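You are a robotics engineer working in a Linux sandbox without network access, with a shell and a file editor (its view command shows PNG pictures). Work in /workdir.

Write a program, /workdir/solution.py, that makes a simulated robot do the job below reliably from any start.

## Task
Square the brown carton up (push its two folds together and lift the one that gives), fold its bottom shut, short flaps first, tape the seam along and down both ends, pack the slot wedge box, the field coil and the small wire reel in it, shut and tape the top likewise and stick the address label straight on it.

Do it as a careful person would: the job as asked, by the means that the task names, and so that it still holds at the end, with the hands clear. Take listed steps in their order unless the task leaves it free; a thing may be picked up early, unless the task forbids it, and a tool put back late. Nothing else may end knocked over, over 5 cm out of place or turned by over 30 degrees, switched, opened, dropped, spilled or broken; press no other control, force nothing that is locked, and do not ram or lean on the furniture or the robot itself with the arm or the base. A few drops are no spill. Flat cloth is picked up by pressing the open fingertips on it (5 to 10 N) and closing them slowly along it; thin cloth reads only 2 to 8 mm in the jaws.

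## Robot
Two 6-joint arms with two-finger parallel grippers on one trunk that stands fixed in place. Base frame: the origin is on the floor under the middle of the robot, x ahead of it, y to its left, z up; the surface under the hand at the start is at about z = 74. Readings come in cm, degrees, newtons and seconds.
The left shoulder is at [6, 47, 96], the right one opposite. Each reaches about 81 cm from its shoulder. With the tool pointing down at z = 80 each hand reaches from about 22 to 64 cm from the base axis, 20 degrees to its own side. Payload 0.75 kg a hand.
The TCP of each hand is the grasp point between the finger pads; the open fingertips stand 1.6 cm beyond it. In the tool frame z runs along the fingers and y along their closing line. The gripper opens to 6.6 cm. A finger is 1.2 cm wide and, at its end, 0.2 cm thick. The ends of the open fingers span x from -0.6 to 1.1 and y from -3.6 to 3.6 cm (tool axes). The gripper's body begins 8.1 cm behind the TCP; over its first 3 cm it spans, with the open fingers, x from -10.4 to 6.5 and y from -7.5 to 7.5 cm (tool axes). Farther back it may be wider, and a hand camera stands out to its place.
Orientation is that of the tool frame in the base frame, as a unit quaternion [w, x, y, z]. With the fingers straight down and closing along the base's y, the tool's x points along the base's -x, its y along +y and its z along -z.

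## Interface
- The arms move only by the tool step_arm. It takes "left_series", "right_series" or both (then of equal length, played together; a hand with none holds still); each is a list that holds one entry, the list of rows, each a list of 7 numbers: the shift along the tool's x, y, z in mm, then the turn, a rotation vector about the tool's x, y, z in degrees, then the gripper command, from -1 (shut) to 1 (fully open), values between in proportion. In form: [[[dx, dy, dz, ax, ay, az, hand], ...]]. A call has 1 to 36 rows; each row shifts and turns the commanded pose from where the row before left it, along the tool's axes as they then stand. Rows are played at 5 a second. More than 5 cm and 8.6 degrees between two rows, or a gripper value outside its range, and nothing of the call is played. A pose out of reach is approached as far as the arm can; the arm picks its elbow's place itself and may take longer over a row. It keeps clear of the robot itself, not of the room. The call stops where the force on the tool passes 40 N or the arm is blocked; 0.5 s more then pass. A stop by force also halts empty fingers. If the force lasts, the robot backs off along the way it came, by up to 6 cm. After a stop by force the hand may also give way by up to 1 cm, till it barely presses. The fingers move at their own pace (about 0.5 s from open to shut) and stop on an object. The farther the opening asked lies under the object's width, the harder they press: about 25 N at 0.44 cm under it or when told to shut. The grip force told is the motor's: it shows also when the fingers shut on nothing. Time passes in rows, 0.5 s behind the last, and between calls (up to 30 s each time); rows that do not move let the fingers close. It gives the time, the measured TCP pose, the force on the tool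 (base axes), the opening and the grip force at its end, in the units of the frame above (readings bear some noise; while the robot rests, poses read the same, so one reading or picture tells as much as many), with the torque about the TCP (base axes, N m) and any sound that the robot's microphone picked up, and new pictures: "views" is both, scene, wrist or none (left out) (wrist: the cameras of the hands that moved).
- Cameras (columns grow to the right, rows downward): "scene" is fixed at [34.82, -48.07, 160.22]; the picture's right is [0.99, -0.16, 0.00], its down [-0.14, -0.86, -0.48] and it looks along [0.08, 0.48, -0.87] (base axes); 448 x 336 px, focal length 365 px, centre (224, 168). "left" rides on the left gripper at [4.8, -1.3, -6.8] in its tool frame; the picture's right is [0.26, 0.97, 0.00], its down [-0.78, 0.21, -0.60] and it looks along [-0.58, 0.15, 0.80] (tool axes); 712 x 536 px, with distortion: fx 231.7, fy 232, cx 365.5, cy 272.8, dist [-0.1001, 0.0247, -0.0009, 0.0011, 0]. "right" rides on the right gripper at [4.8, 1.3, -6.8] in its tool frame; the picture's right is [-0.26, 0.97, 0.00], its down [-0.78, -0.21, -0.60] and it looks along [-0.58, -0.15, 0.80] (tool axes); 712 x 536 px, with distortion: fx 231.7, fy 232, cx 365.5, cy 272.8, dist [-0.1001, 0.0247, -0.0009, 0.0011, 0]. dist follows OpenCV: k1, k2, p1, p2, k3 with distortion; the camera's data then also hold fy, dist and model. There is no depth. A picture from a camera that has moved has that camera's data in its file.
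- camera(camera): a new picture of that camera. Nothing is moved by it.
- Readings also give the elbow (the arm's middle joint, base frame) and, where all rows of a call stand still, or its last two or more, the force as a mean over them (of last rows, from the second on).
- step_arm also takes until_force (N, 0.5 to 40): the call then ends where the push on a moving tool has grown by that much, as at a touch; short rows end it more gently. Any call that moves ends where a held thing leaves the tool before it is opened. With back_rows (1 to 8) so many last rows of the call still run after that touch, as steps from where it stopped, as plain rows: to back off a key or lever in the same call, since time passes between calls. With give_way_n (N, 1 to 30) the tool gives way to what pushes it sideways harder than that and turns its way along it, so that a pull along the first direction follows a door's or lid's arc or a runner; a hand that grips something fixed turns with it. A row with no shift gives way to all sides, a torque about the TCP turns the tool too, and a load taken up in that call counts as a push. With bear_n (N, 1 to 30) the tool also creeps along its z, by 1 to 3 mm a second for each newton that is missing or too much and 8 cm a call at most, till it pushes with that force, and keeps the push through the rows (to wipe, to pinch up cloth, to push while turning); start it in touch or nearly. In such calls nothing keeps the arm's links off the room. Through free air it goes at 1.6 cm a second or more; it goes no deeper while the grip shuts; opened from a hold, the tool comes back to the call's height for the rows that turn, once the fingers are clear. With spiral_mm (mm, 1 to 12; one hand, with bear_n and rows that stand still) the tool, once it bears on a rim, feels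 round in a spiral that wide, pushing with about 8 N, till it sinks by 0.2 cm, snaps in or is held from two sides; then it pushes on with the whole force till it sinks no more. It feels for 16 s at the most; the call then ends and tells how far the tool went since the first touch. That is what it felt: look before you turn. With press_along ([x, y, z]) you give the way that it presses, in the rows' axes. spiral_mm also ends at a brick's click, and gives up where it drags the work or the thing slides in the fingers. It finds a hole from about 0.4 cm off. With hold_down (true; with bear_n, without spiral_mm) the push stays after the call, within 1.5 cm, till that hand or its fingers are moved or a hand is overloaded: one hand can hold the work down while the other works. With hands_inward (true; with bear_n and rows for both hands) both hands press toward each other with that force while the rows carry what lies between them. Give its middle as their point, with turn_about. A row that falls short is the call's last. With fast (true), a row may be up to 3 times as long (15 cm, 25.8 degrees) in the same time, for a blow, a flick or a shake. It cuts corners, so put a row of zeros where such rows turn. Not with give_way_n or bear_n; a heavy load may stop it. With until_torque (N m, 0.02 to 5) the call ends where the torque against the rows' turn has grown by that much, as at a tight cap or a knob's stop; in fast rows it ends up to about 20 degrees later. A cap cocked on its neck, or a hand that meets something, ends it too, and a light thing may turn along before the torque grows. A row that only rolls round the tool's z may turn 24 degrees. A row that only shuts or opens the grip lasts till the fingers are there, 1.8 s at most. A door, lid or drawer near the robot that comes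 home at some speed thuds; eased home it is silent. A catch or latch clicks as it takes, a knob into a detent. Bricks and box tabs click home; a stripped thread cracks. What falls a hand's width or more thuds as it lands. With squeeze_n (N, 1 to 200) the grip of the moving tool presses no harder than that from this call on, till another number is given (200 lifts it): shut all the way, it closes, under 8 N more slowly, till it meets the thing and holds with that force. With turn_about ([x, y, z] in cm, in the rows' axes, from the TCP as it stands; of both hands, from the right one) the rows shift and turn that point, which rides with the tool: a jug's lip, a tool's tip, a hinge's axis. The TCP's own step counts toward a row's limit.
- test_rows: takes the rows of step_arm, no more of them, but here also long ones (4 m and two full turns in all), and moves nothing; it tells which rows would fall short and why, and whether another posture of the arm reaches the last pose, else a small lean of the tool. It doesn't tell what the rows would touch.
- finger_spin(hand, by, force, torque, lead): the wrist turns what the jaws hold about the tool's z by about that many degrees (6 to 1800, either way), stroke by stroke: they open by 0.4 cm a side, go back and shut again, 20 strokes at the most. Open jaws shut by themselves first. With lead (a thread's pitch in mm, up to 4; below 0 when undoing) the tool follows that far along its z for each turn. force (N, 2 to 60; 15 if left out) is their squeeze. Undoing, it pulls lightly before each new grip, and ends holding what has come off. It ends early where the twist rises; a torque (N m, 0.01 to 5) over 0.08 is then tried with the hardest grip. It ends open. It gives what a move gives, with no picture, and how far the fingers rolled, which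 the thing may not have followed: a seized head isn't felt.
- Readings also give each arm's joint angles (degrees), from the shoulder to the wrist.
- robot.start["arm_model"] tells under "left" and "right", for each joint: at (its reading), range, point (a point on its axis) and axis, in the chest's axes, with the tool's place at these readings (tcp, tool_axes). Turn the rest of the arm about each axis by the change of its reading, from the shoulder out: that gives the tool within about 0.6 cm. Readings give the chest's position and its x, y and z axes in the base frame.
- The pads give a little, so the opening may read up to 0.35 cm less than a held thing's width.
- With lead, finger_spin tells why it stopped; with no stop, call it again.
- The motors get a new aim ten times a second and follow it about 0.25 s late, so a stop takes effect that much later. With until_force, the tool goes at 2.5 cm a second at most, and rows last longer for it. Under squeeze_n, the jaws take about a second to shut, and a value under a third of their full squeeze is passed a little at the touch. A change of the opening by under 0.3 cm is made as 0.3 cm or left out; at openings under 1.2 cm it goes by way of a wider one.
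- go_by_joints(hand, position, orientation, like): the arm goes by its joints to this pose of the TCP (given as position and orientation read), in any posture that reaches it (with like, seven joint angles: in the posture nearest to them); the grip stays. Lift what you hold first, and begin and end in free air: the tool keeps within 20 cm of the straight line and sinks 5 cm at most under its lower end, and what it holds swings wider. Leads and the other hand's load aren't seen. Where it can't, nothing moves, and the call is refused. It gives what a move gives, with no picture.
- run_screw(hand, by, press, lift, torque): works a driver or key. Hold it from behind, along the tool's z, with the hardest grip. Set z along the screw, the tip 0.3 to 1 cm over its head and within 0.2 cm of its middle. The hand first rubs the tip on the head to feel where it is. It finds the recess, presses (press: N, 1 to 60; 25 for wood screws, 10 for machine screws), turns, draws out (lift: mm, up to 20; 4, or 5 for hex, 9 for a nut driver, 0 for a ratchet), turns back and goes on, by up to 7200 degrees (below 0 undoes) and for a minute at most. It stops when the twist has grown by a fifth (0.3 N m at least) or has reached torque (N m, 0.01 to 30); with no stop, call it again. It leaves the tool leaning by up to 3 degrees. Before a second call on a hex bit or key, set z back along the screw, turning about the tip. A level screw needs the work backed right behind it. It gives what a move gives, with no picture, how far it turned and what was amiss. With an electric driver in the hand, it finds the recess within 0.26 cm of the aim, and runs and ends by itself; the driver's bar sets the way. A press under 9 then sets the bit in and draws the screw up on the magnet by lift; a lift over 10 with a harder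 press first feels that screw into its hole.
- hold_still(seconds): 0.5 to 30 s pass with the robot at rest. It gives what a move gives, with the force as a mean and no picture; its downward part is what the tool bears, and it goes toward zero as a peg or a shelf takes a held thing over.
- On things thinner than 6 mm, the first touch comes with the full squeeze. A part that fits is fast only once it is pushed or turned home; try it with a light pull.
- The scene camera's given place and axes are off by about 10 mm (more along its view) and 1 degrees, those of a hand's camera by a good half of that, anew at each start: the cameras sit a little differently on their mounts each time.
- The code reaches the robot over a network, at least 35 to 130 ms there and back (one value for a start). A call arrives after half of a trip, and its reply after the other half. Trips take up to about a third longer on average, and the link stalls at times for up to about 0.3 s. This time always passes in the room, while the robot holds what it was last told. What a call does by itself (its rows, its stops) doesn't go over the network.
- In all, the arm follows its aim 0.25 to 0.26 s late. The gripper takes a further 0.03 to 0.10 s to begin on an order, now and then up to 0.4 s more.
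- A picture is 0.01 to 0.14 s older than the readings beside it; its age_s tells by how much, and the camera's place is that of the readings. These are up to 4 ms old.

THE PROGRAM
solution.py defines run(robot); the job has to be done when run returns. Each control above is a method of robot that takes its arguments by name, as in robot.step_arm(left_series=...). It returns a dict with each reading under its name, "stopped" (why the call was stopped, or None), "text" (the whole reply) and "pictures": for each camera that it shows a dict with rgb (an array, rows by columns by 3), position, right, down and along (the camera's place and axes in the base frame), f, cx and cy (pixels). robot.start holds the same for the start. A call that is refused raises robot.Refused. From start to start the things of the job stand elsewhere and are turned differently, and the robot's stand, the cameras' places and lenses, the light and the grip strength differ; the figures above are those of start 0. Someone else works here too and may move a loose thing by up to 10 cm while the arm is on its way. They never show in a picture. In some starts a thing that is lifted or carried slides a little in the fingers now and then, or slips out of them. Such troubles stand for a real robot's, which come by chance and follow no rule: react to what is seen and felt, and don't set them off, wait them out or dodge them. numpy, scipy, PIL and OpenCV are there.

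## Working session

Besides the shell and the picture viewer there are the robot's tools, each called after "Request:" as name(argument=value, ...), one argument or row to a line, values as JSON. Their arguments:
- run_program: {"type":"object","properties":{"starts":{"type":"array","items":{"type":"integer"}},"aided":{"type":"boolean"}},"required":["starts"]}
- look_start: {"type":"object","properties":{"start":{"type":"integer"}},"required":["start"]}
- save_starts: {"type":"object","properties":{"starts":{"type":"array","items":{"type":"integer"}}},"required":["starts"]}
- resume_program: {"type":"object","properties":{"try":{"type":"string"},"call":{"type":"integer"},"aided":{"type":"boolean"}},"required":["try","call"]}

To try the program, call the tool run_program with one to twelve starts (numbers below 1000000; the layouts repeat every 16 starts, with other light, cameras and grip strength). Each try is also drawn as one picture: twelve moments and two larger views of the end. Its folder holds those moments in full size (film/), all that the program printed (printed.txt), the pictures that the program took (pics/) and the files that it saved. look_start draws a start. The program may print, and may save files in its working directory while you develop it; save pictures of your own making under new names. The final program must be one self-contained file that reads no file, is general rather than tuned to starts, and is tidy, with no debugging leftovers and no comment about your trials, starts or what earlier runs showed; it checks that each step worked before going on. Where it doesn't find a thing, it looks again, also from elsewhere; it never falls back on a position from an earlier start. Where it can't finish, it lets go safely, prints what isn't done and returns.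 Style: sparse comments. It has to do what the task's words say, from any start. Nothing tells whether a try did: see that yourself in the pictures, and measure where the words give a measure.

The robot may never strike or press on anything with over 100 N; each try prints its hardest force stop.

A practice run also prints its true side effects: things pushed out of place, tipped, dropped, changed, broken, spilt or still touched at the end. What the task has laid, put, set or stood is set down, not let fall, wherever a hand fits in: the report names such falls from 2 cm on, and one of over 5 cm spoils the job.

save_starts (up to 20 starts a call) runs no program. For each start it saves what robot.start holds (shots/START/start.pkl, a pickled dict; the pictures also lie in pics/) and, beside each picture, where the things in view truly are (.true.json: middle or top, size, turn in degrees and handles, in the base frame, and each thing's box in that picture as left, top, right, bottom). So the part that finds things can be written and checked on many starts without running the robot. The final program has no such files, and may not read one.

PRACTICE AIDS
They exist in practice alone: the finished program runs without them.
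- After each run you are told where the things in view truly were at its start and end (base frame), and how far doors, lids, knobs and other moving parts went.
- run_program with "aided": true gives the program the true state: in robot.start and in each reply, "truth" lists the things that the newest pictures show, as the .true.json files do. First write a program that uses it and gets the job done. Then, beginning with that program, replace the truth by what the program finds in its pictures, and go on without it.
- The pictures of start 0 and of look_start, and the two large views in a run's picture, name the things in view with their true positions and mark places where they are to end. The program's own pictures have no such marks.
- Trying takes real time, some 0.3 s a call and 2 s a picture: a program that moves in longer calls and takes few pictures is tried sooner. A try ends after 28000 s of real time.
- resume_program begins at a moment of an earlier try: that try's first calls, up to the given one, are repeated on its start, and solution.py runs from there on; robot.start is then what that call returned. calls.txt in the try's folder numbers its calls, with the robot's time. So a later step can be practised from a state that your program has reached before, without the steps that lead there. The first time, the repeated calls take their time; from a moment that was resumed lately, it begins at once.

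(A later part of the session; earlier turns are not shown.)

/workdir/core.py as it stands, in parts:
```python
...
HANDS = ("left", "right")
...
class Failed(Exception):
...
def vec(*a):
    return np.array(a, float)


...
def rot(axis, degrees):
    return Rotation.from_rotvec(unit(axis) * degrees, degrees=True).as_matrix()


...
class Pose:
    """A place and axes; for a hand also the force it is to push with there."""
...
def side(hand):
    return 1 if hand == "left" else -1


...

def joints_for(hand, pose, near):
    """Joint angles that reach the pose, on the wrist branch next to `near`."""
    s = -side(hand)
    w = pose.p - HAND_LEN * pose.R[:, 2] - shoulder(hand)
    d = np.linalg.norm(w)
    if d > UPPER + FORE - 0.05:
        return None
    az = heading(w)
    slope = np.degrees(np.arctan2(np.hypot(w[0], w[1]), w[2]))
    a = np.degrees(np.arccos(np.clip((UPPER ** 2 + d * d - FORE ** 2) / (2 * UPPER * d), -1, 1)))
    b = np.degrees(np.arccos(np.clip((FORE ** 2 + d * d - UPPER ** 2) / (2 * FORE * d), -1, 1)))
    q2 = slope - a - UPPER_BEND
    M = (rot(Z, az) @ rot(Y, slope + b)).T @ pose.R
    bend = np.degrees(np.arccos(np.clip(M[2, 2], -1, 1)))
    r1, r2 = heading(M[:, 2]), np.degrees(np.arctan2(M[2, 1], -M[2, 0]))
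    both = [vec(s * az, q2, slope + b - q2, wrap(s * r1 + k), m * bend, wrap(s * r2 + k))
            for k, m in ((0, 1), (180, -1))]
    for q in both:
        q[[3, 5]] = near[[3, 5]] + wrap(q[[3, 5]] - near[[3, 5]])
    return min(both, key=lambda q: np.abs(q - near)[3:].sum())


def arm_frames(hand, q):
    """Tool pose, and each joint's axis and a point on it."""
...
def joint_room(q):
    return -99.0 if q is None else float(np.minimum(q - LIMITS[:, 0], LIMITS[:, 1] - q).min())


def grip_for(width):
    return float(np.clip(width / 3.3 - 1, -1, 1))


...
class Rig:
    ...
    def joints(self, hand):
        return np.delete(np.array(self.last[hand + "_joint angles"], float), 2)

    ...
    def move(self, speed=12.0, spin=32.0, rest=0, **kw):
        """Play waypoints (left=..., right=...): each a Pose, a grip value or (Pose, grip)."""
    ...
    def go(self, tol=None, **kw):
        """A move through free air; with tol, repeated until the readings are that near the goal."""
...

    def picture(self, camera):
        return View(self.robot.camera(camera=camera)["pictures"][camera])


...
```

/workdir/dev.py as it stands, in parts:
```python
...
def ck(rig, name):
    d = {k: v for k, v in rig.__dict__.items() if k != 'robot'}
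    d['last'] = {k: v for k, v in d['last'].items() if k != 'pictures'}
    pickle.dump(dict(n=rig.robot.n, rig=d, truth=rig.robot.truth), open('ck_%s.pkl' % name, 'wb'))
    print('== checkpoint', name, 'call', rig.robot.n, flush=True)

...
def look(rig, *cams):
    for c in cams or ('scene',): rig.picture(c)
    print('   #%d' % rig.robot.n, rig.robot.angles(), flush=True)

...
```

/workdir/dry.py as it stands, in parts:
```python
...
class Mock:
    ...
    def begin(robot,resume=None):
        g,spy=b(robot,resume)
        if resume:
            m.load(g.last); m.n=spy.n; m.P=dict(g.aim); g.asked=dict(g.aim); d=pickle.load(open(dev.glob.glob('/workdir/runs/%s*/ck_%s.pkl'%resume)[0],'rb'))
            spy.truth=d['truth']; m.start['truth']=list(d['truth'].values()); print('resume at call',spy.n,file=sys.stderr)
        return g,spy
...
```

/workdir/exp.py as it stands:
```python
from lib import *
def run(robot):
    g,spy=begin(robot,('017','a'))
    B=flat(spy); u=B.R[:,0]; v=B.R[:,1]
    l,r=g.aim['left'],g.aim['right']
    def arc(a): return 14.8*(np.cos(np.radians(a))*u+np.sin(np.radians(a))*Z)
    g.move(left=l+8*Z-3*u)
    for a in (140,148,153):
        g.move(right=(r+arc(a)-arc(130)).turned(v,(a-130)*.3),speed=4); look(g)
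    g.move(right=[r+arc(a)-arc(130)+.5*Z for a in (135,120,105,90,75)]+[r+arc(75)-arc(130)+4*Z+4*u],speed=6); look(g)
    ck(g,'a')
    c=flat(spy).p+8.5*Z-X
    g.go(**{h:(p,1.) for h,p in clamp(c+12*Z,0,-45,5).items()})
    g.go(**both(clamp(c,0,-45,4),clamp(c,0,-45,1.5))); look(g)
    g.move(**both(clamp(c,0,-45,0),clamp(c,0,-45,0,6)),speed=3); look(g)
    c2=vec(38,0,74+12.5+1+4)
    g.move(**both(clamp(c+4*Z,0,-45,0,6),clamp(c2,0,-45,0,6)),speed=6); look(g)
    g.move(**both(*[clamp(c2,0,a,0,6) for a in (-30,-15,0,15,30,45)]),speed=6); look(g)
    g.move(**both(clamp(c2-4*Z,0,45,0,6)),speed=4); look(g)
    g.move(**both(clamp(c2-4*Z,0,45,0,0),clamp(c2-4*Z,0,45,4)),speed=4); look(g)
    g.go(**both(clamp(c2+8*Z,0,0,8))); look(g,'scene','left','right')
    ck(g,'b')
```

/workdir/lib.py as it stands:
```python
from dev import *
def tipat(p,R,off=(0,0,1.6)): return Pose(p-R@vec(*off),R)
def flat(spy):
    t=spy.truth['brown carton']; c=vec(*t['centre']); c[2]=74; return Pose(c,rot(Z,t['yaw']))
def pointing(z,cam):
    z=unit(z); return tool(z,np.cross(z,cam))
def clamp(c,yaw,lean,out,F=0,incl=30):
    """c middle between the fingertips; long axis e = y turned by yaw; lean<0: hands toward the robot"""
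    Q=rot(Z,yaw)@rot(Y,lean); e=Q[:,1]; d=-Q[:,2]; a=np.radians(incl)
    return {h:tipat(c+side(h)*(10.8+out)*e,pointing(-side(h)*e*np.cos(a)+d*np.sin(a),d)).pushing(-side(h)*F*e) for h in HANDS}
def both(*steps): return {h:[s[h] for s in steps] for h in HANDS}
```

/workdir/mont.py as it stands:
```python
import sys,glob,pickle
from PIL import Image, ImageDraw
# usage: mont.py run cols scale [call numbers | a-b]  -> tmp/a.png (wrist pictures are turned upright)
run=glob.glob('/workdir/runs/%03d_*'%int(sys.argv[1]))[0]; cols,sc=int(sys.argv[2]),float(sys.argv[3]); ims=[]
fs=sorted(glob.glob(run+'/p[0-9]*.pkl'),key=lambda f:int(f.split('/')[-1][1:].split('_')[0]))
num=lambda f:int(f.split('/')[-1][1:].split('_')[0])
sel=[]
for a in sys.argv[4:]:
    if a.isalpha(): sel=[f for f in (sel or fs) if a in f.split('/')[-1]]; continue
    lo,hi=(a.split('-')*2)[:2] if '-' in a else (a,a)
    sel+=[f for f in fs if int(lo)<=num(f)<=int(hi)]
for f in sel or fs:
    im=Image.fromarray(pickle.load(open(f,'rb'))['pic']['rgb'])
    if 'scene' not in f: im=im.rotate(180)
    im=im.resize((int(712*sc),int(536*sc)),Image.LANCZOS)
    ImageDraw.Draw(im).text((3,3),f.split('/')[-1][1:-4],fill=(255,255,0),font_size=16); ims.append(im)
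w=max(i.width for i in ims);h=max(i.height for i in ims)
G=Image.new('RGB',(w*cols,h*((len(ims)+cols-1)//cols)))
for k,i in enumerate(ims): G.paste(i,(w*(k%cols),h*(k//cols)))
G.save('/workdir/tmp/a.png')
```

```bash
cd /workdir && cat >> lib.py <<'EOF'
def qs(h,P,near=None):
    q=joints_for(h,P,vec(0,20,80,0,70,0) if near is None else near); return None if q is None else np.round(q)
EOF
python3 - <<'EOF'
from lib import *
for c in (vec(35,11,82.5),vec(35,0,82.5),vec(40,0,82.5),vec(40,0,91)):
  for yaw in (0,30):
    for lean in (-45,-20,0,45):
        P=clamp(c,yaw,lean,0); print(c,yaw,lean,[(qs(h,P[h])) for h in HANDS])
EOF
```

```text
[35.  11.  82.5] 0 -45 [array([ 17.,  27., 146., -53., -65., -44.]), array([ 53.,  35., 118., -20., -44., -40.])]
[35.  11.  82.5] 0 -20 [array([ 14.,  23., 140., -74., -56.,  -4.]), array([ 48.,  34., 113., -50., -36.,   6.])]
[35.  11.  82.5] 0 0 [array([ 13.,  24., 132., -92., -58.,  27.]), array([ 44.,  35., 107., -74., -40.,  43.])]
[35.  11.  82.5] 0 45 [array([  10.,   37.,  114.,   69.,   78., -102.]), array([ 38.,  47.,  90.,  86.,  64., -84.])]
[35.  11.  82.5] 30 -45 [array([ 62.,  27., 158.,  23., -74., -47.]), array([ 38.,  48.,  89., -84., -55.,  -2.])]
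[35.  11.  82.5] 30 -20 [array([ 48.,  18., 159.,  -1., -59., -23.]), array([  37.,   50.,   77.,   76.,   60., -141.])]
[35.  11.  82.5] 30 0 [array([ 36.,  16., 157., -26., -54.,   3.]), array([  37.,   56.,   63.,   66.,   71., -113.])]
[35.  11.  82.5] 30 45 [array([  18.,   27.,  147.,  113.,   67., -125.]), None]
[35.   0.  82.5] 0 -45 [array([ 39.,  30., 136., -32., -57., -41.]), array([ 39.,  30., 136., -32., -57., -41.])]
[35.   0.  82.5] 0 -20 [array([ 35.,  27., 130., -57., -47.,  -0.]), array([ 35.,  27., 130., -57., -47.,  -0.])]
[35.   0.  82.5] 0 0 [array([ 31.,  28., 123., -78., -49.,  33.]), array([ 31.,  28., 123., -78., -49.,  33.])]
[35.   0.  82.5] 0 45 [array([ 26.,  40., 106.,  81.,  71., -95.]), array([ 26.,  40., 106.,  81.,  71., -95.])]
[35.   0.  82.5] 30 -45 [array([ 73.,  29., 138.,  39., -59., -58.]), array([ 25.,  41., 105., -88., -63., -12.])]
[35.   0.  82.5] 30 -20 [array([ 65.,  23., 140.,  20., -46., -29.]), array([  26.,   42.,   95.,   74.,   65., -154.])]
[35.   0.  82.5] 30 0 [array([ 56.,  21., 141.,  -5., -42.,   2.]), array([  26.,   46.,   84.,   64.,   74., -127.])]
[35.   0.  82.5] 30 45 [array([ 40.,  29., 136., -47., -59.,  60.]), array([ 27.,  64.,  53.,  59., 102., -76.])]
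[40.   0.  82.5] 0 -45 [array([ 34.,  32., 127., -41., -53., -35.]), array([ 34.,  32., 127., -41., -53., -35.])]
[40.   0.  82.5] 0 -20 [array([ 30.,  31., 120., -67., -46.,   8.]), array([ 30.,  31., 120., -67., -46.,   8.])]
[40.   0.  82.5] 0 0 [array([ 27.,  33., 113., -87., -50.,  41.]), array([ 27.,  33., 113., -87., -50.,  41.])]
[40.   0.  82.5] 0 45 [array([ 23.,  45.,  94.,  77.,  74., -88.]), array([ 23.,  45.,  94.,  77.,  74., -88.])]
[40.   0.  82.5] 30 -45 [array([ 63.,  30., 134.,  29., -55., -57.]), array([ 23.,  46.,  92., -94., -65.,  -4.])]
[40.   0.  82.5] 30 -20 [array([ 55.,  25., 135.,   9., -42., -26.]), array([  23.,   48.,   81.,   70.,   70., -147.])]
[40.   0.  82.5] 30 0 [array([ 48.,  24., 134., -17., -39.,   7.]), array([  24.,   54.,   68.,   61.,   80., -121.])]
[40.   0.  82.5] 30 45 [array([ 34.,  32., 128., -56., -57.,  67.]), None]
[40.  0. 91.] 0 -45 [array([ 34.,  17., 128., -51., -43., -20.]), array([ 34.,  17., 128., -51., -43., -20.])]
[40.  0. 91.] 0 -20 [array([ 30.,  17., 120., -81., -42.,  27.]), array([ 30.,  17., 120., -81., -42.,  27.])]
[40.  0. 91.] 0 0 [array([  27.,   21.,  112.,   82.,   51., -122.]), array([  27.,   21.,  112.,   82.,   51., -122.])]
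[40.  0. 91.] 0 45 [array([ 23.,  34.,  95.,  74.,  77., -78.]), array([ 23.,  34.,  95.,  74.,  77., -78.])]
[40.  0. 91.] 30 -45 [array([ 63.,  12., 135.,  38., -42., -69.]), array([ 23.,  35.,  93., -98., -66.,   7.])]
[40.  0. 91.] 30 -20 [array([ 55.,   8., 135.,  14., -25., -32.]), array([  23.,   39.,   80.,   67.,   73., -137.])]
[40.  0. 91.] 30 0 [array([ 48.,   7., 133., -28., -22.,  20.]), array([  24.,   45.,   67.,   60.,   84., -112.])]
[40.  0. 91.] 30 45 [array([ 34.,  16., 129., 114.,  49., -97.]), None]
```

```bash
cd /workdir && python3 - <<'EOF'
s=open('core.py').read()
s=s.replace('''def joints_for(hand, pose, near):
    """Joint angles that reach the pose, on the wrist branch next to `near`."""''','''def joints_for(hand, pose, near=None):
    """Joint angles that reach the pose: those next to `near`, else with the wrist bent the usual way."""''')
s=s.replace('''    for q in both:
        q[[3, 5]]''','''    if near is None:
        return both[0]
    for q in both:
        q[[3, 5]]''')
s=s.replace('''def grip_for(width):''','''def swing(hand, q0, goal):
    """Poses from the joints q0 to the goal: the TCP goes straight while the wrist joints turn evenly."""
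    q1 = joints_for(hand, goal)
    if joint_room(q1) < 0:
        raise Failed(f"the {hand} hand cannot reach {np.round(goal.p)}")
    p0, way = arm_frames(hand, q0)[0].p, []
    for t in np.linspace(0, 1, 13)[1:-1]:
        q = q0 + t * (q1 - q0)
        for _ in range(6):
            pose, axes, points = arm_frames(hand, q)
            J = np.radians(np.cross(axes[:3], pose.p - points[:3]).T)
            q[:3] += np.linalg.solve(J.T @ J + 0.003 * np.eye(3), J.T @ (p0 + t * (goal.p - p0) - pose.p))
            q[2] = max(q[2], 22)
        way.append(arm_frames(hand, q)[0])
    return way + [goal]


def grip_for(width):''')
s=s.replace('''    def picture(self, camera):''','''    def travel(self, grip=None, **kw):
        """A free move that may turn the hands far."""
        for h in HANDS:
            if kw.get(h) is not None:
                way = swing(h, joints_for(h, self.aim[h], self.joints(h)), kw[h])
                kw[h] = [(pose, self.grip[h] if grip is None else grip) for pose in way]
        return self.go(**{"speed": 20, "spin": 38, **kw})

    def picture(self, camera):''')
open('core.py','w').write(s)
s=open('lib.py').read()
s=s.replace("incl=30","incl=45").replace("d*np.sin(a),d))","d*np.sin(a),-d))").replace("vec(0,20,80,0,70,0) if near is None else near","near")
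open('lib.py','w').write(s)
s=open('exp.py').read()
s=s.replace("g.go(**{h:(p,1.) for h,p in clamp(c+12*Z,0,-45,5).items()})","g.travel(grip=1.,**clamp(c+14*Z,0,-45,5))")
open('exp.py','w').write(s)
EOF
python3 - <<'EOF'
from lib import *
for c in (vec(35,11,82.5),vec(35,0,82.5),vec(40,0,91)):
  for yaw in (0,30):
    for lean in (-45,0,45):
        P=clamp(c,yaw,lean,0); print(c,yaw,lean,[(qs(h,P[h])) for h in HANDS])
EOF
python3 dry.py 8
```

```text
[35.  11.  82.5] 0 -45 [array([ 29.,  18., 151., 150.,  50., -48.]), array([  60.,   31.,  116., -170.,   28.,  -61.])]
[35.  11.  82.5] 0 0 [array([ 19.,  17., 130.,  74.,  44.,  47.]), array([ 48.,  32., 100.,  71.,  30.,  79.])]
[35.  11.  82.5] 0 45 [array([ 14.,  36., 106.,  55.,  79.,  91.]), array([ 39.,  50.,  76.,  67.,  70., 114.])]
[35.  11.  82.5] 30 -45 [array([  71.,   17.,  152., -129.,   53.,  -64.]), array([ 43.,  40.,  97., 102.,  36.,  -4.])]
[35.  11.  82.5] 30 0 [array([ 40.,   6., 151., 144.,  24.,  20.]), array([40., 52., 61., 49., 67., 80.])]
[35.  11.  82.5] 30 45 [array([ 18.,  22., 139.,  91.,  58.,  77.]), None]
[35.   0.  82.5] 0 -45 [array([ 49.,  23., 136., 172.,  39., -52.]), array([ 49.,  23., 136., 172.,  39., -52.])]
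[35.   0.  82.5] 0 0 [array([ 36.,  23., 119.,  79.,  36.,  59.]), array([ 36.,  23., 119.,  79.,  36.,  59.])]
[35.   0.  82.5] 0 45 [array([ 28.,  41.,  95.,  63.,  74., 101.]), array([ 28.,  41.,  95.,  63.,  74., 101.])]
[35.   0.  82.5] 30 -45 [array([  78.,   25.,  130., -111.,   48.,  -81.]), array([ 30.,  32., 114., 101.,  46., -15.])]
[35.   0.  82.5] 30 0 [array([ 57.,  15., 134., 171.,  14.,   7.]), array([30., 41., 84., 51., 66., 64.])]
[35.   0.  82.5] 30 45 [array([ 37.,  26., 128., 105.,  50.,  84.]), array([ 30.,  71.,  33.,  50., 111., 113.])]
[40.  0. 91.] 0 -45 [array([ 42.,  11., 128., 148.,  21., -31.]), array([ 42.,  11., 128., 148.,  21., -31.])]
[40.  0. 91.] 0 0 [array([ 32.,  18., 105.,  57.,  46.,  84.]), array([ 32.,  18., 105.,  57.,  46.,  84.])]
[40.  0. 91.] 0 45 [array([ 25.,  38.,  81.,  59.,  84., 115.]), array([ 25.,  38.,  81.,  59.,  84., 115.])]
[40.  0. 91.] 30 -45 [array([  69.,   12.,  126., -102.,   38., -104.]), array([ 27.,  26., 102.,  81.,  48.,   9.])]
[40.  0. 91.] 30 0 [array([ 49.,   6., 123.,  50.,  10., 122.]), array([27., 41., 65., 46., 80., 77.])]
[40.  0. 91.] 30 45 [array([ 32.,  17., 118.,  84.,  51., 109.]), None]resume at call 37
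DRY call 47 left room/pos/q 39.74512007132381 [34.5 27.8 98.5] [  8.9 -14.  138.3  71.6  50.3  -1.9] jump 1
DRY call 48 left room/pos/q 28.06643703458343 [33.6 28.5 97.3] [ 13.8 -21.  149.9  92.2  34.6   9.1] jump 1
DRY call 49 right room/pos/q 0.9045394572890189 [33.6 -4.3 83.3] [  58.3   27.9  123.8 -174.1   31.8  -58. ] jump 6
Traceback (most recent call last):
  File "/workdir/dry.py", line 56, in <module>
    with contextlib.redirect_stdout(io.StringIO() if len(sys.argv)<3 else sys.stdout): exp.run(m)
                                                                                       ~~~~~~~^^^
  File "/workdir/exp.py", line 17, in run
    g.move(**both(clamp(c+4*Z,0,-45,0,6),clamp(c2,0,-45,0,6)),speed=6); look(g)
    ~~~~~~^^^^^^^^^^^^^^^^^^^^^^^^^^^^^^^^^^^^^^^^^^^^^^^^^^^^^^^^^^^^
  File "/workdir/core.py", line 232, in move
    rows = {h: self.compensate(h, steps[h] + [now[h]] * rest) for h in ways}
               ~~~~~~~~~~~~~~~^^^^^^^^^^^^^^^^^^^^^^^^^^^^^^^
  File "/workdir/core.py", line 247, in compensate
    raise Failed(f"the {hand} hand cannot reach {np.round(pose.p)}")
core.Failed: the right hand cannot reach [35. -5. 89.]
```

```bash
cd /workdir && python3 - <<'EOF'
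s=open('exp.py').read()
i=s.index("    c=flat(spy).p")
s=s[:i]+'''    c=flat(spy).p+8.5*Z
    g.travel(grip=1.,left=clamp(c+7*Z,0,-15,5)['left'],right=clamp(c+9*Z,0,-15,9)['right'])
    g.go(**both(clamp(c,0,-15,4),clamp(c,0,-15,1.5))); look(g)
    g.move(**both(clamp(c,0,-15,0),clamp(c,0,-15,0,6)),speed=3); look(g)
    c2=vec(37,0,74+12.5+4)
    g.move(**both(clamp(c+4*Z,0,-15,0,6),clamp(c2,0,-15,0,6)),speed=6); look(g)
    g.move(**both(*[clamp(c2,0,a,0,6) for a in (0,15,30,45,60,75)]),speed=6); look(g)
    g.move(**both(clamp(c2-4*Z,0,75,0,6)),speed=4); look(g)
    g.move(**both(clamp(c2-4*Z,0,75,0,0),clamp(c2-4*Z,0,75,4)),speed=4); look(g)
    g.go(**both(clamp(c2+8*Z,0,20,8))); look(g,'scene','left','right')
    ck(g,'b')
'''
s=s.replace("g.move(left=l+8*Z-3*u)","g.move(left=l+4*X-3*u)")
open('exp.py','w').write(s)
EOF
python3 dry.py 8
```

```text
dry ok: calls 63 rows 116resume at call 37
```

Request:
resume_program(
  try="017_start8",
  call=37,
  aided=true,
)

```text
start 8: the program ran to its end; ended at 65 s after 26 calls; force stops 0; side effects: none; picture: runs/019_start8/film.png
truly, at the start (base frame, cm): brown carton middle [46.4, 6.7, 74.2], turned -86.0 degrees; slot wedge box middle [42.7, 32.4, 76.1], turned -86.0 degrees; brown carton inside top [42.0, 6.4, 81.8], turned -86.0 degrees; field coil middle [51.3, 37.8, 76.2], turned -86.0 degrees; small wire reel middle [52.0, 28.0, 76.5], turned -86.0 degrees; address label middle [35.3, -33.2, 81.5], turned -82.0 degrees; packing board middle [47.5, 32.7, 74.3], turned -86.0 degrees; brown carton back bottom flap middle [38.6, -8.8, 75.1], turned to 0.0 degrees (shut 90.0, open 0.0); brown carton back wall middle [47.5, -8.2, 75.1], turned to 178.0 degrees (shut 90.0, open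 0.0); brown carton front bottom flap middle [37.6, 6.1, 74.2], turned to 0.0 degrees (shut 90.0, open 0.0); brown carton left bottom flap middle [37.8, 9.2, 74.8], turned to 0.0 degrees (shut 90.0, open 0.0); brown carton left wall middle [46.2, 9.8, 74.8], turned to 2.0 degrees (shut 90.0, open 0.0); label feeder middle [38.6, -32.7, 77.7], turned -82.0 degrees; brown carton back top flap middle [56.4, -7.6, 75.1], turned to 0.0 degrees (shut 90.0, open 0.0); brown carton left top flap middle [54.7, 10.4, 74.8], turned to 0.0 degrees (shut 90.0, open 0.0); brown carton front top flap middle [55.3, 7.4, 74.2], turned to 0.0 degrees (shut 90.0, open 0.0)
truly, at the end (base frame, cm): brown carton middle [36.4, 1.5, 74.2], turned -93.0 degrees; slot wedge box middle [44.6, 35.0, 76.1], turned -96.0 degrees; field coil middle [54.0, 38.8, 76.2], turned -96.0 degrees; small wire reel middle [53.0, 29.1, 76.5], turned -97.0 degrees; address label middle [35.3, -33.2, 81.5], turned -82.0 degrees; brown carton left wall middle [36.9, 11.2, 81.8], turned to 82.5 degrees (shut 90.0, open 0.0); brown carton right wall middle [35.9, -10.1, 81.8], turned to 82.5 degrees (shut 90.0, open 0.0); brown carton left bottom flap middle [28.4, 11.6, 81.8], turned to -0.0 degrees (shut 90.0, open 0.0); brown carton right top flap middle [44.4, -10.4, 81.8], turned to 1.3 degrees (shut 90.0, open 0.0); brown carton left top flap middle [45.3, 10.8, 81.8], turned to 0.5 degrees (shut 90.0, open 0.0); brown carton right bottom flap middle [27.4, -9.6, 81.8], turned to 1.4 degrees (shut 90.0, open 0.0); brown carton back wall middle [36.3, -0.4, 89.4], turned to 97.5 degrees (shut 90.0, open 0.0); brown carton back top flap middle [45.2, -0.8, 89.4], turned to 0.0 degrees (shut 90.0, open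 0.0); brown carton back bottom flap middle [27.5, 0.0, 89.4], turned to 0.0 degrees (shut 90.0, open 0.0); label feeder middle [38.6, -32.7, 77.7], turned -82.0 degrees; packing board middle [49.4, 34.6, 74.3], turned -97.0 degrees
truly, parts that move: brown carton back bottom flap turns from 90 (shut) to 0 (open) degrees: 0 at the start, 0 to 0 on the way, 0 at the end; brown carton back wall turns from 90 (shut) to 0 (open) degrees: 178 at the start, 45 to 178 on the way, 97.5 at the end; brown carton front bottom flap turns from 90 (shut) to 0 (open) degrees: 0 at the start, 0 to 1.5 on the way, 1.1 at the end; brown carton left bottom flap turns from 90 (shut) to 0 (open) degrees: 0 at the start, 0 to 0 on the way, -0 at the end; brown carton left wall turns from 90 (shut) to 0 (open) degrees: 2 at the start, 2 to 135.1 on the way, 82.5 at the end; brown carton back top flap turns from 90 (shut) to 0 (open) degrees: 0 at the start, 0 to 0 on the way, 0 at the end; brown carton left top flap turns from 90 (shut) to 0 (open) degrees: 0 at the start, 0 to 0.5 on the way, 0.5 at the end; brown carton front top flap turns from 90 (shut) to 0 (open) degrees: 0 at the start, 0 to 0.3 on the way, -0 at the end
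#38 mv t=34.4 | L[39.5 27.1 91.7] F[-9 0 -0] w0.0
#39 mv t=35.8 | R[35.5 8.3 84.6] F[-12 -23 12] w0.0
   #40 baw=45 frbf=1.3 lew=135.1 riw=135 | carton [35.7 12.3 74.3] yaw -92 tilt 1
#41 mv t=37.0 | R[35.9 9.7 84.6] F[-11 -22 20] w0.0
   #42 baw=45 frbf=1.3 lew=135.1 riw=135 | carton [35.9 14.0 74.3] yaw -92 tilt 1
#43 mv t=38.0 | R[36.0 10.9 84.6] F[-5 -13 25] w0.0
   #44 baw=45 frbf=1.5 lew=135.1 riw=135 | carton [36.0 15.2 74.3] yaw -92 tilt 1
#45 mv t=43.8 | R[35.0 -10.6 92.1] F[9 10 -3] w0.0
   #46 baw=84.7 frbf=1.3 lew=95.3 riw=95.3 | carton [35.7 15.3 74.2] yaw -93 tilt 0
== checkpoint a call 46
#47 mv t=46.8 | L[35.5 32.3 90.6] F[9 0 -4] w6.6 | R[35.4 -5.6 92.7] F[7 8 -2] w6.6
#48 mv t=48.8 | L[35.5 29.0 83.4] F[-6 5 4] w6.6 | R[35.5 1.7 83.6] F[-6 -10 4] w6.6
   #49 baw=89.5 frbf=1.2 lew=90.5 ribf=1.5 riw=90.5 | carton [34.4 14.9 74.2] yaw -89 tilt 0
#50 mv t=50.4 | L[35.2 26.9 83.6] F[-4 2 -1] w6.6 | R[35.7 3.3 83.4] F[-4 -8 4] w6.6
   #51 baw=131.8 frbf=1.2 lew=48.2 ribf=1.4 ritf=1.3 riw=48.2 | carton [34.0 16.4 78.5] yaw -92 tilt 25
#52 mv t=54.6 | L[35.6 10.8 91.8] F[-6 7 1] w6.6 | R[36.0 -10.9 91.7] F[9 7 -6] w6.6
   #53 baw=130.4 frbf=1.2 lew=49.6 ribf=1.4 ritf=1.3 riw=49.6 | carton [37.0 -0.8 83.4] yaw -102 tilt 45
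#54 mv t=58.9 | L[37.2 11.1 91.0] F[-10 6 5] w6.6 | R[37.4 -11.1 90.8] F[-13 -7 4] w6.6
   #55 baw=123.4 frbf=1.1 lew=56.6 ribf=1.4 ritf=1.3 riw=56.6 | carton [35.1 0.0 80.1] yaw -97 tilt 35
#56 mv t=60.5 | L[37.3 11.0 87.3] F[-11 6 8] w6.6 | R[37.4 -11.0 86.8] F[-11 -8 6] w6.6
   #57 baw=125.3 frbf=1.1 lew=54.7 ribf=1.4 ritf=1.3 riw=54.7 | carton [35.2 0.4 79.9] yaw -97 tilt 33
#58 mv t=62.5 | L[37.7 15.8 86.5] F[12 -6 -9] w6.6 | R[37.9 -15.9 86.4] F[13 6 -8] w6.6
   #59 baw=97.5 frbf=1.1 lew=82.5 ribf=1.4 ritf=1.3 riw=82.5 | carton [36.4 1.5 74.2] yaw -93 tilt 0
#60 mv t=64.9 | L[37.1 19.7 99.6] F[11 -3 -2] w6.6 | R[37.3 -19.9 99.6] F[12 3 -0] w6.6
   #63 baw=97.5 frbf=1.1 lew=82.5 ribf=1.4 ritf=1.3 riw=82.5 | 
== checkpoint b call 63
```

```bash
cd /workdir && python3 mont.py 19 4 0.62 && echo ok
```

```text
ok
```

View /workdir/tmp/a.png

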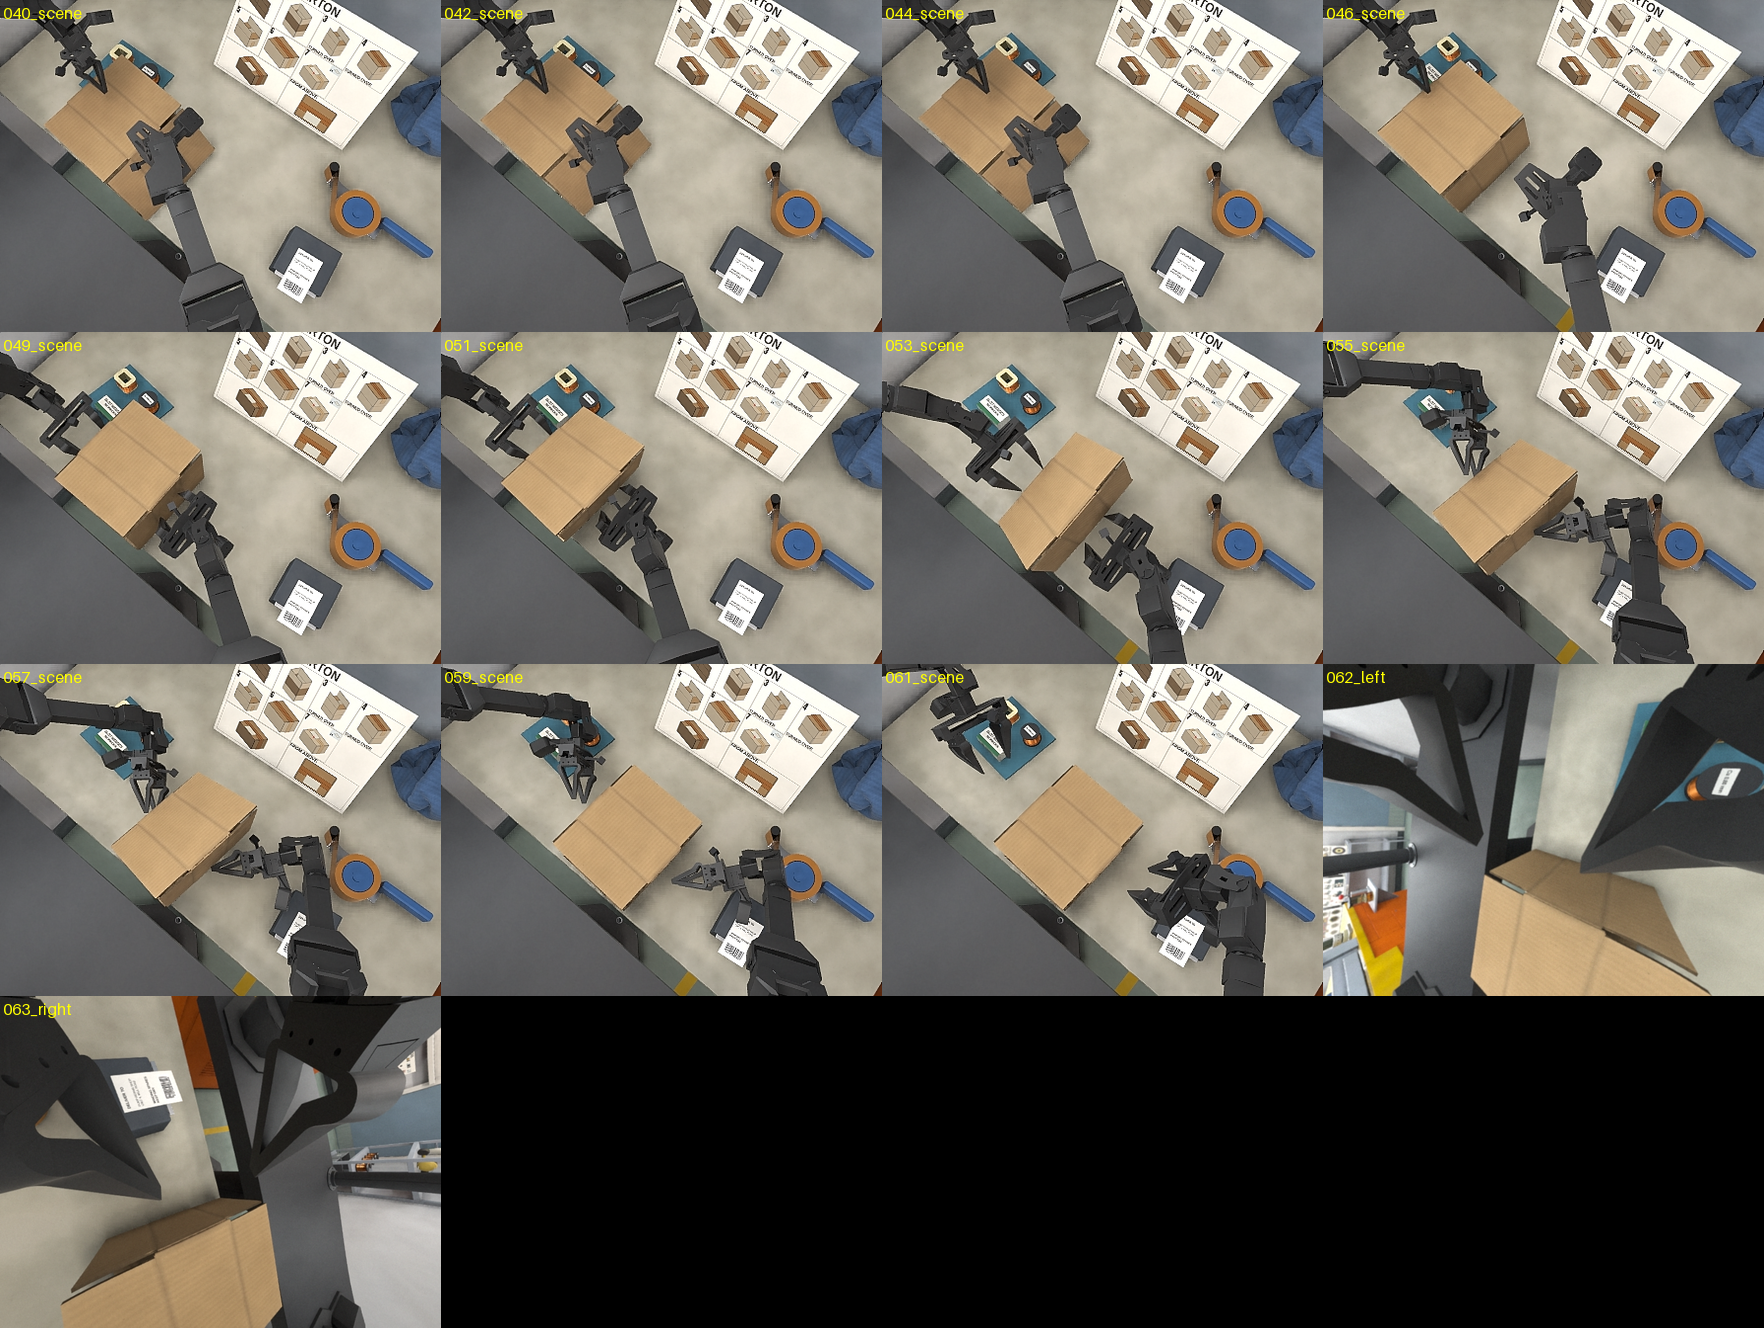

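```bash
cd /workdir
cat >> lib.py <<'EOF'
def pinch2(c,yaw,roll,depth=2.0,beta=20,up=2.0,half=10.35):
    """c = middle of the tube; roll 0 = lying, bottom toward the robot; 90 = bottom up"""
    Q=Pose(c,rot(Z,yaw)@rot(Y,roll)); R=pointing(rot(Y,beta)@X,-Z)
    return {h:Q@Pose((-12.2+depth,side(h)*half,up),R) for h in HANDS}
EOF
cat > exp.py <<'EOF'
from lib import *
def run(robot):
    g,spy=begin(robot,('019','b'))
    c=vec(36.4,.7,81.6); yaw=-3
    g.travel(grip=0.3,**pinch2(c+9*Z-3*X,yaw,25,-2)); 
    g.go(**both(pinch2(c+2*Z,yaw,8,-4),pinch2(c,yaw,0,-3)),tol=.2); look(g,'scene','left','right')
    g.move(**pinch2(c,yaw,0),speed=5)
    g.move(left=-1.,right=-1.,rest=2); look(g,'scene','left','right'); ck(g,'a')
    c2=vec(37,0,74+12.5+3.5)
    g.move(**both(pinch2(c+3*Z,yaw,0),pinch2(c2,0,10),pinch2(c2,0,30)),speed=8); look(g)
    g.move(**both(*[pinch2(c2,0,a) for a in (45,60,75,90)]),speed=8); look(g)
    g.move(**pinch2(c2-3.5*Z,0,90),speed=4); look(g)
    g.move(left=0.,right=0.,rest=2); look(g)
    g.go(**pinch2(c2+4*Z,0,90)); look(g,'scene','left','right')
    ck(g,'b')
EOF
python3 dry.py 8
```

```text
resume at call 63
Traceback (most recent call last):
  File "/workdir/dry.py", line 56, in <module>
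    with contextlib.redirect_stdout(io.StringIO() if len(sys.argv)<3 else sys.stdout): exp.run(m)
                                                                                       ~~~~~~~^^^
  File "/workdir/exp.py", line 14, in run
    g.go(**pinch2(c2+4*Z,0,90)); look(g,'scene','left','right')
    ~~~~^^^^^^^^^^^^^^^^^^^^^^^
  File "/workdir/core.py", line 281, in go
    done = self.move(**kw)
  File "/workdir/core.py", line 232, in move
    rows = {h: self.compensate(h, steps[h] + [now[h]] * rest) for h in ways}
               ~~~~~~~~~~~~~~~^^^^^^^^^^^^^^^^^^^^^^^^^^^^^^^
  File "/workdir/core.py", line 247, in compensate
    raise Failed(f"the {hand} hand cannot reach {np.round(pose.p)}")
core.Failed: the left hand cannot reach [ 39.  10. 104.]
```

```bash
cd /workdir && sed -i 's/g.go(\*\*pinch2(c2+4\*Z,0,90))/g.go(**pinch2(c2+3*Z,0,90,beta=0))/' exp.py && python3 dry.py 8
```

```text
dry ok: calls 85 rows 74resume at call 63
```

Request:
resume_program(
  try="019_start8",
  call=63,
  aided=true,
)

```text
start 8: the program ran to its end; ended at 88 s after 25 calls; force stops 0; side effects: none; picture: runs/020_start8/film.png
truly, at the start (base frame, cm): brown carton middle [46.4, 6.7, 74.2], turned -86.0 degrees; slot wedge box middle [42.7, 32.4, 76.1], turned -86.0 degrees; brown carton inside top [42.0, 6.4, 81.8], turned -86.0 degrees; field coil middle [51.3, 37.8, 76.2], turned -86.0 degrees; small wire reel middle [52.0, 28.0, 76.5], turned -86.0 degrees; address label middle [35.3, -33.2, 81.5], turned -82.0 degrees; packing board middle [47.5, 32.7, 74.3], turned -86.0 degrees; brown carton back bottom flap middle [38.6, -8.8, 75.1], turned to 0.0 degrees (shut 90.0, open 0.0); brown carton back wall middle [47.5, -8.2, 75.1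], turned to 178.0 degrees (shut 90.0, open 0.0); brown carton front bottom flap middle [37.6, 6.1, 74.2], turned to 0.0 degrees (shut 90.0, open 0.0); brown carton left bottom flap middle [37.8, 9.2, 74.8], turned to 0.0 degrees (shut 90.0, open 0.0); brown carton left wall middle [46.2, 9.8, 74.8], turned to 2.0 degrees (shut 90.0, open 0.0); label feeder middle [38.6, -32.7, 77.7], turned -82.0 degrees; brown carton back top flap middle [56.4, -7.6, 75.1], turned to 0.0 degrees (shut 90.0, open 0.0); brown carton left top flap middle [54.7, 10.4, 74.8], turned to 0.0 degrees (shut 90.0, open 0.0); brown carton front top flap middle [55.3, 7.4, 74.2], turned to 0.0 degrees (shut 90.0, open 0.0)
truly, at the end (base frame, cm): slot wedge box middle [44.6, 35.0, 76.1], turned -96.0 degrees; field coil middle [54.0, 38.8, 76.2], turned -96.0 degrees; small wire reel middle [53.0, 29.1, 76.5], turned -97.0 degrees; address label middle [35.3, -33.2, 81.5], turned -82.0 degrees; brown carton back wall middle [36.3, -0.4, 89.4], turned to 97.5 degrees (shut 90.0, open 0.0); brown carton back bottom flap middle [27.5, 0.0, 89.4], turned to 0.0 degrees (shut 90.0, open 0.0); brown carton back top flap middle [45.2, -0.8, 89.4], turned to 0.0 degrees (shut 90.0, open 0.0); brown carton right wall middle [35.9, -10.1, 81.8], turned to 82.5 degrees (shut 90.0, open 0.0); brown carton left wall middle [36.9, 11.2, 81.8], turned to 82.5 degrees (shut 90.0, open 0.0); brown carton right bottom flap middle [27.4, -9.6, 81.8], turned to 1.4 degrees (shut 90.0, open 0.0); brown carton left bottom flap middle [28.4, 11.6, 81.8], turned to -0.0 degrees (shut 90.0, open 0.0); brown carton right top flap middle [44.4, -10.4, 81.8], turned to 1.3 degrees (shut 90.0, open 0.0); brown carton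 left top flap middle [45.3, 10.8, 81.8], turned to 0.5 degrees (shut 90.0, open 0.0); brown carton front bottom flap middle [27.5, 1.9, 74.2], turned to 1.1 degrees (shut 90.0, open 0.0); label feeder middle [38.6, -32.7, 77.7], turned -82.0 degrees; packing board middle [49.4, 34.6, 74.3], turned -97.0 degrees
truly, parts that move: brown carton back bottom flap turns from 90 (shut) to 0 (open) degrees: 0 at the start, 0 to 0 on the way, 0 at the end; brown carton back wall turns from 90 (shut) to 0 (open) degrees: 178 at the start, 45 to 178 on the way, 97.5 at the end; brown carton front bottom flap turns from 90 (shut) to 0 (open) degrees: 0 at the start, 0 to 1.5 on the way, 1.1 at the end; brown carton left bottom flap turns from 90 (shut) to 0 (open) degrees: 0 at the start, 0 to 0 on the way, -0 at the end; brown carton left wall turns from 90 (shut) to 0 (open) degrees: 2 at the start, 2 to 135.1 on the way, 82.5 at the end; brown carton back top flap turns from 90 (shut) to 0 (open) degrees: 0 at the start, 0 to 0 on the way, 0 at the end; brown carton left top flap turns from 90 (shut) to 0 (open) degrees: 0 at the start, 0 to 0.5 on the way, 0.5 at the end; brown carton front top flap turns from 90 (shut) to 0 (open) degrees: 0 at the start, 0 to 0.3 on the way, -0 at the end
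3 left hand out of reach, approached as far as the arm can: row 1 (row 1: the arm would meet the robot's body; short by 0.7 cm and 1.0 degrees) right hand out of reach, approached as far as the arm can: row 1 (row 1: the arm would meet the robot's body; short by 0.7 cm and 1.0 degrees)
#67 mv t=74.0 | L[21.6 11.9 86.0] F[1 -2 4] w4.3 | R[20.6 -8.9 85.8] F[1 -9 4] w4.3 left hand out of reach, approached as far as the arm can: row 1 (row 1: the arm would meet the robot's body; short by 0.8 cm and 1.0 degrees) right hand out of reach, approached as far as the arm can: row 1 (row 1: the arm would meet the robot's body; short by 0.7 cm and 1.0 degrees)
#68 mv t=74.7 | L[21.6 11.9 86.0] F[-0 -1 3] w4.3 | R[20.6 -8.9 85.8] F[2 -7 4] w4.3 left hand out of reach, approached as far as the arm can: row 1 (row 1: the arm would meet the robot's body; short by 0.8 cm and 1.0 degrees) right hand out of reach, approached as far as the arm can: row 1 (row 1: the arm would meet the robot's body; short by 0.7 cm and 1.0 degrees)
   #71 baw=97.5 frbf=1.1 lew=82.5 ribf=1.4 ritf=1.3 riw=82.5 | carton [36.4 1.5 74.2] yaw -93 tilt 0
#72 mv t=75.7 | L[22.3 12.0 86.0] F[-2 -1 4] w4.3 | R[20.6 -8.9 85.8] F[0 -6 3] w4.3 right hand out of reach, approached as far as the arm can: row 1 (row 1: the arm would meet the robot's body; short by 1.0 cm and 1.0 degrees)
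#73 mv t=77.0 | L[22.3 11.9 85.9] F[0 2 5] w0.0 | R[20.6 -8.8 85.8] F[0 -4 2] w0.0
   #76 baw=97.5 frbf=1.1 lew=82.5 ribf=1.4 ritf=1.3 riw=82.5 | carton [36.4 1.5 74.2] yaw -93 tilt 0
== checkpoint a call 76
#77 mv t=80.2 | L[25.8 10.5 99.2] F[-0 -2 -6] w0.0 | R[25.1 -9.8 99.1] F[0 2 -6] w0.0
   #78 baw=97.5 frbf=1.1 lew=82.5 ribf=1.4 ritf=1.3 riw=82.5 | carton [36.4 1.5 74.2] yaw -93 tilt 0
#79 mv t=83.3 | L[36.0 10.6 101.6] F[-14 13 -6] w0.0 | R[35.3 -10.1 101.7] F[-15 -14 -7] w0.0
   #80 baw=97.5 frbf=1.1 lew=82.5 ribf=1.4 ritf=1.3 riw=82.5 | carton [36.4 1.5 74.2] yaw -93 tilt 0
#81 mv t=84.9 | L[35.8 10.8 97.9] F[17 -16 2] w0.0 | R[35.2 -10.1 97.9] F[18 17 2] w0.0
   #82 baw=97.5 frbf=1.1 lew=82.5 ribf=1.4 ritf=1.3 riw=82.5 | carton [36.4 1.5 74.2] yaw -93 tilt 0
#83 mv t=86.3 | L[35.8 10.8 97.8] F[15 -16 2] w3.3 | R[35.1 -10.2 97.9] F[17 17 3] w3.3
   #84 baw=97.5 frbf=1.1 lew=82.5 ribf=1.4 ritf=1.3 riw=82.5 | carton [36.4 1.5 74.2] yaw -93 tilt 0
#85 mv t=87.9 | L[36.1 10.5 104.5] F[14 -15 6] w3.3 | R[35.2 -9.9 104.5] F[13 16 7] w3.3
   #88 baw=97.5 frbf=1.1 lew=82.5 ribf=1.4 ritf=1.3 riw=82.5 | 
== checkpoint b call 88
```

```bash
cd /workdir && python3 mont.py 20 4 0.62 && echo ok
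```

```text
ok
```

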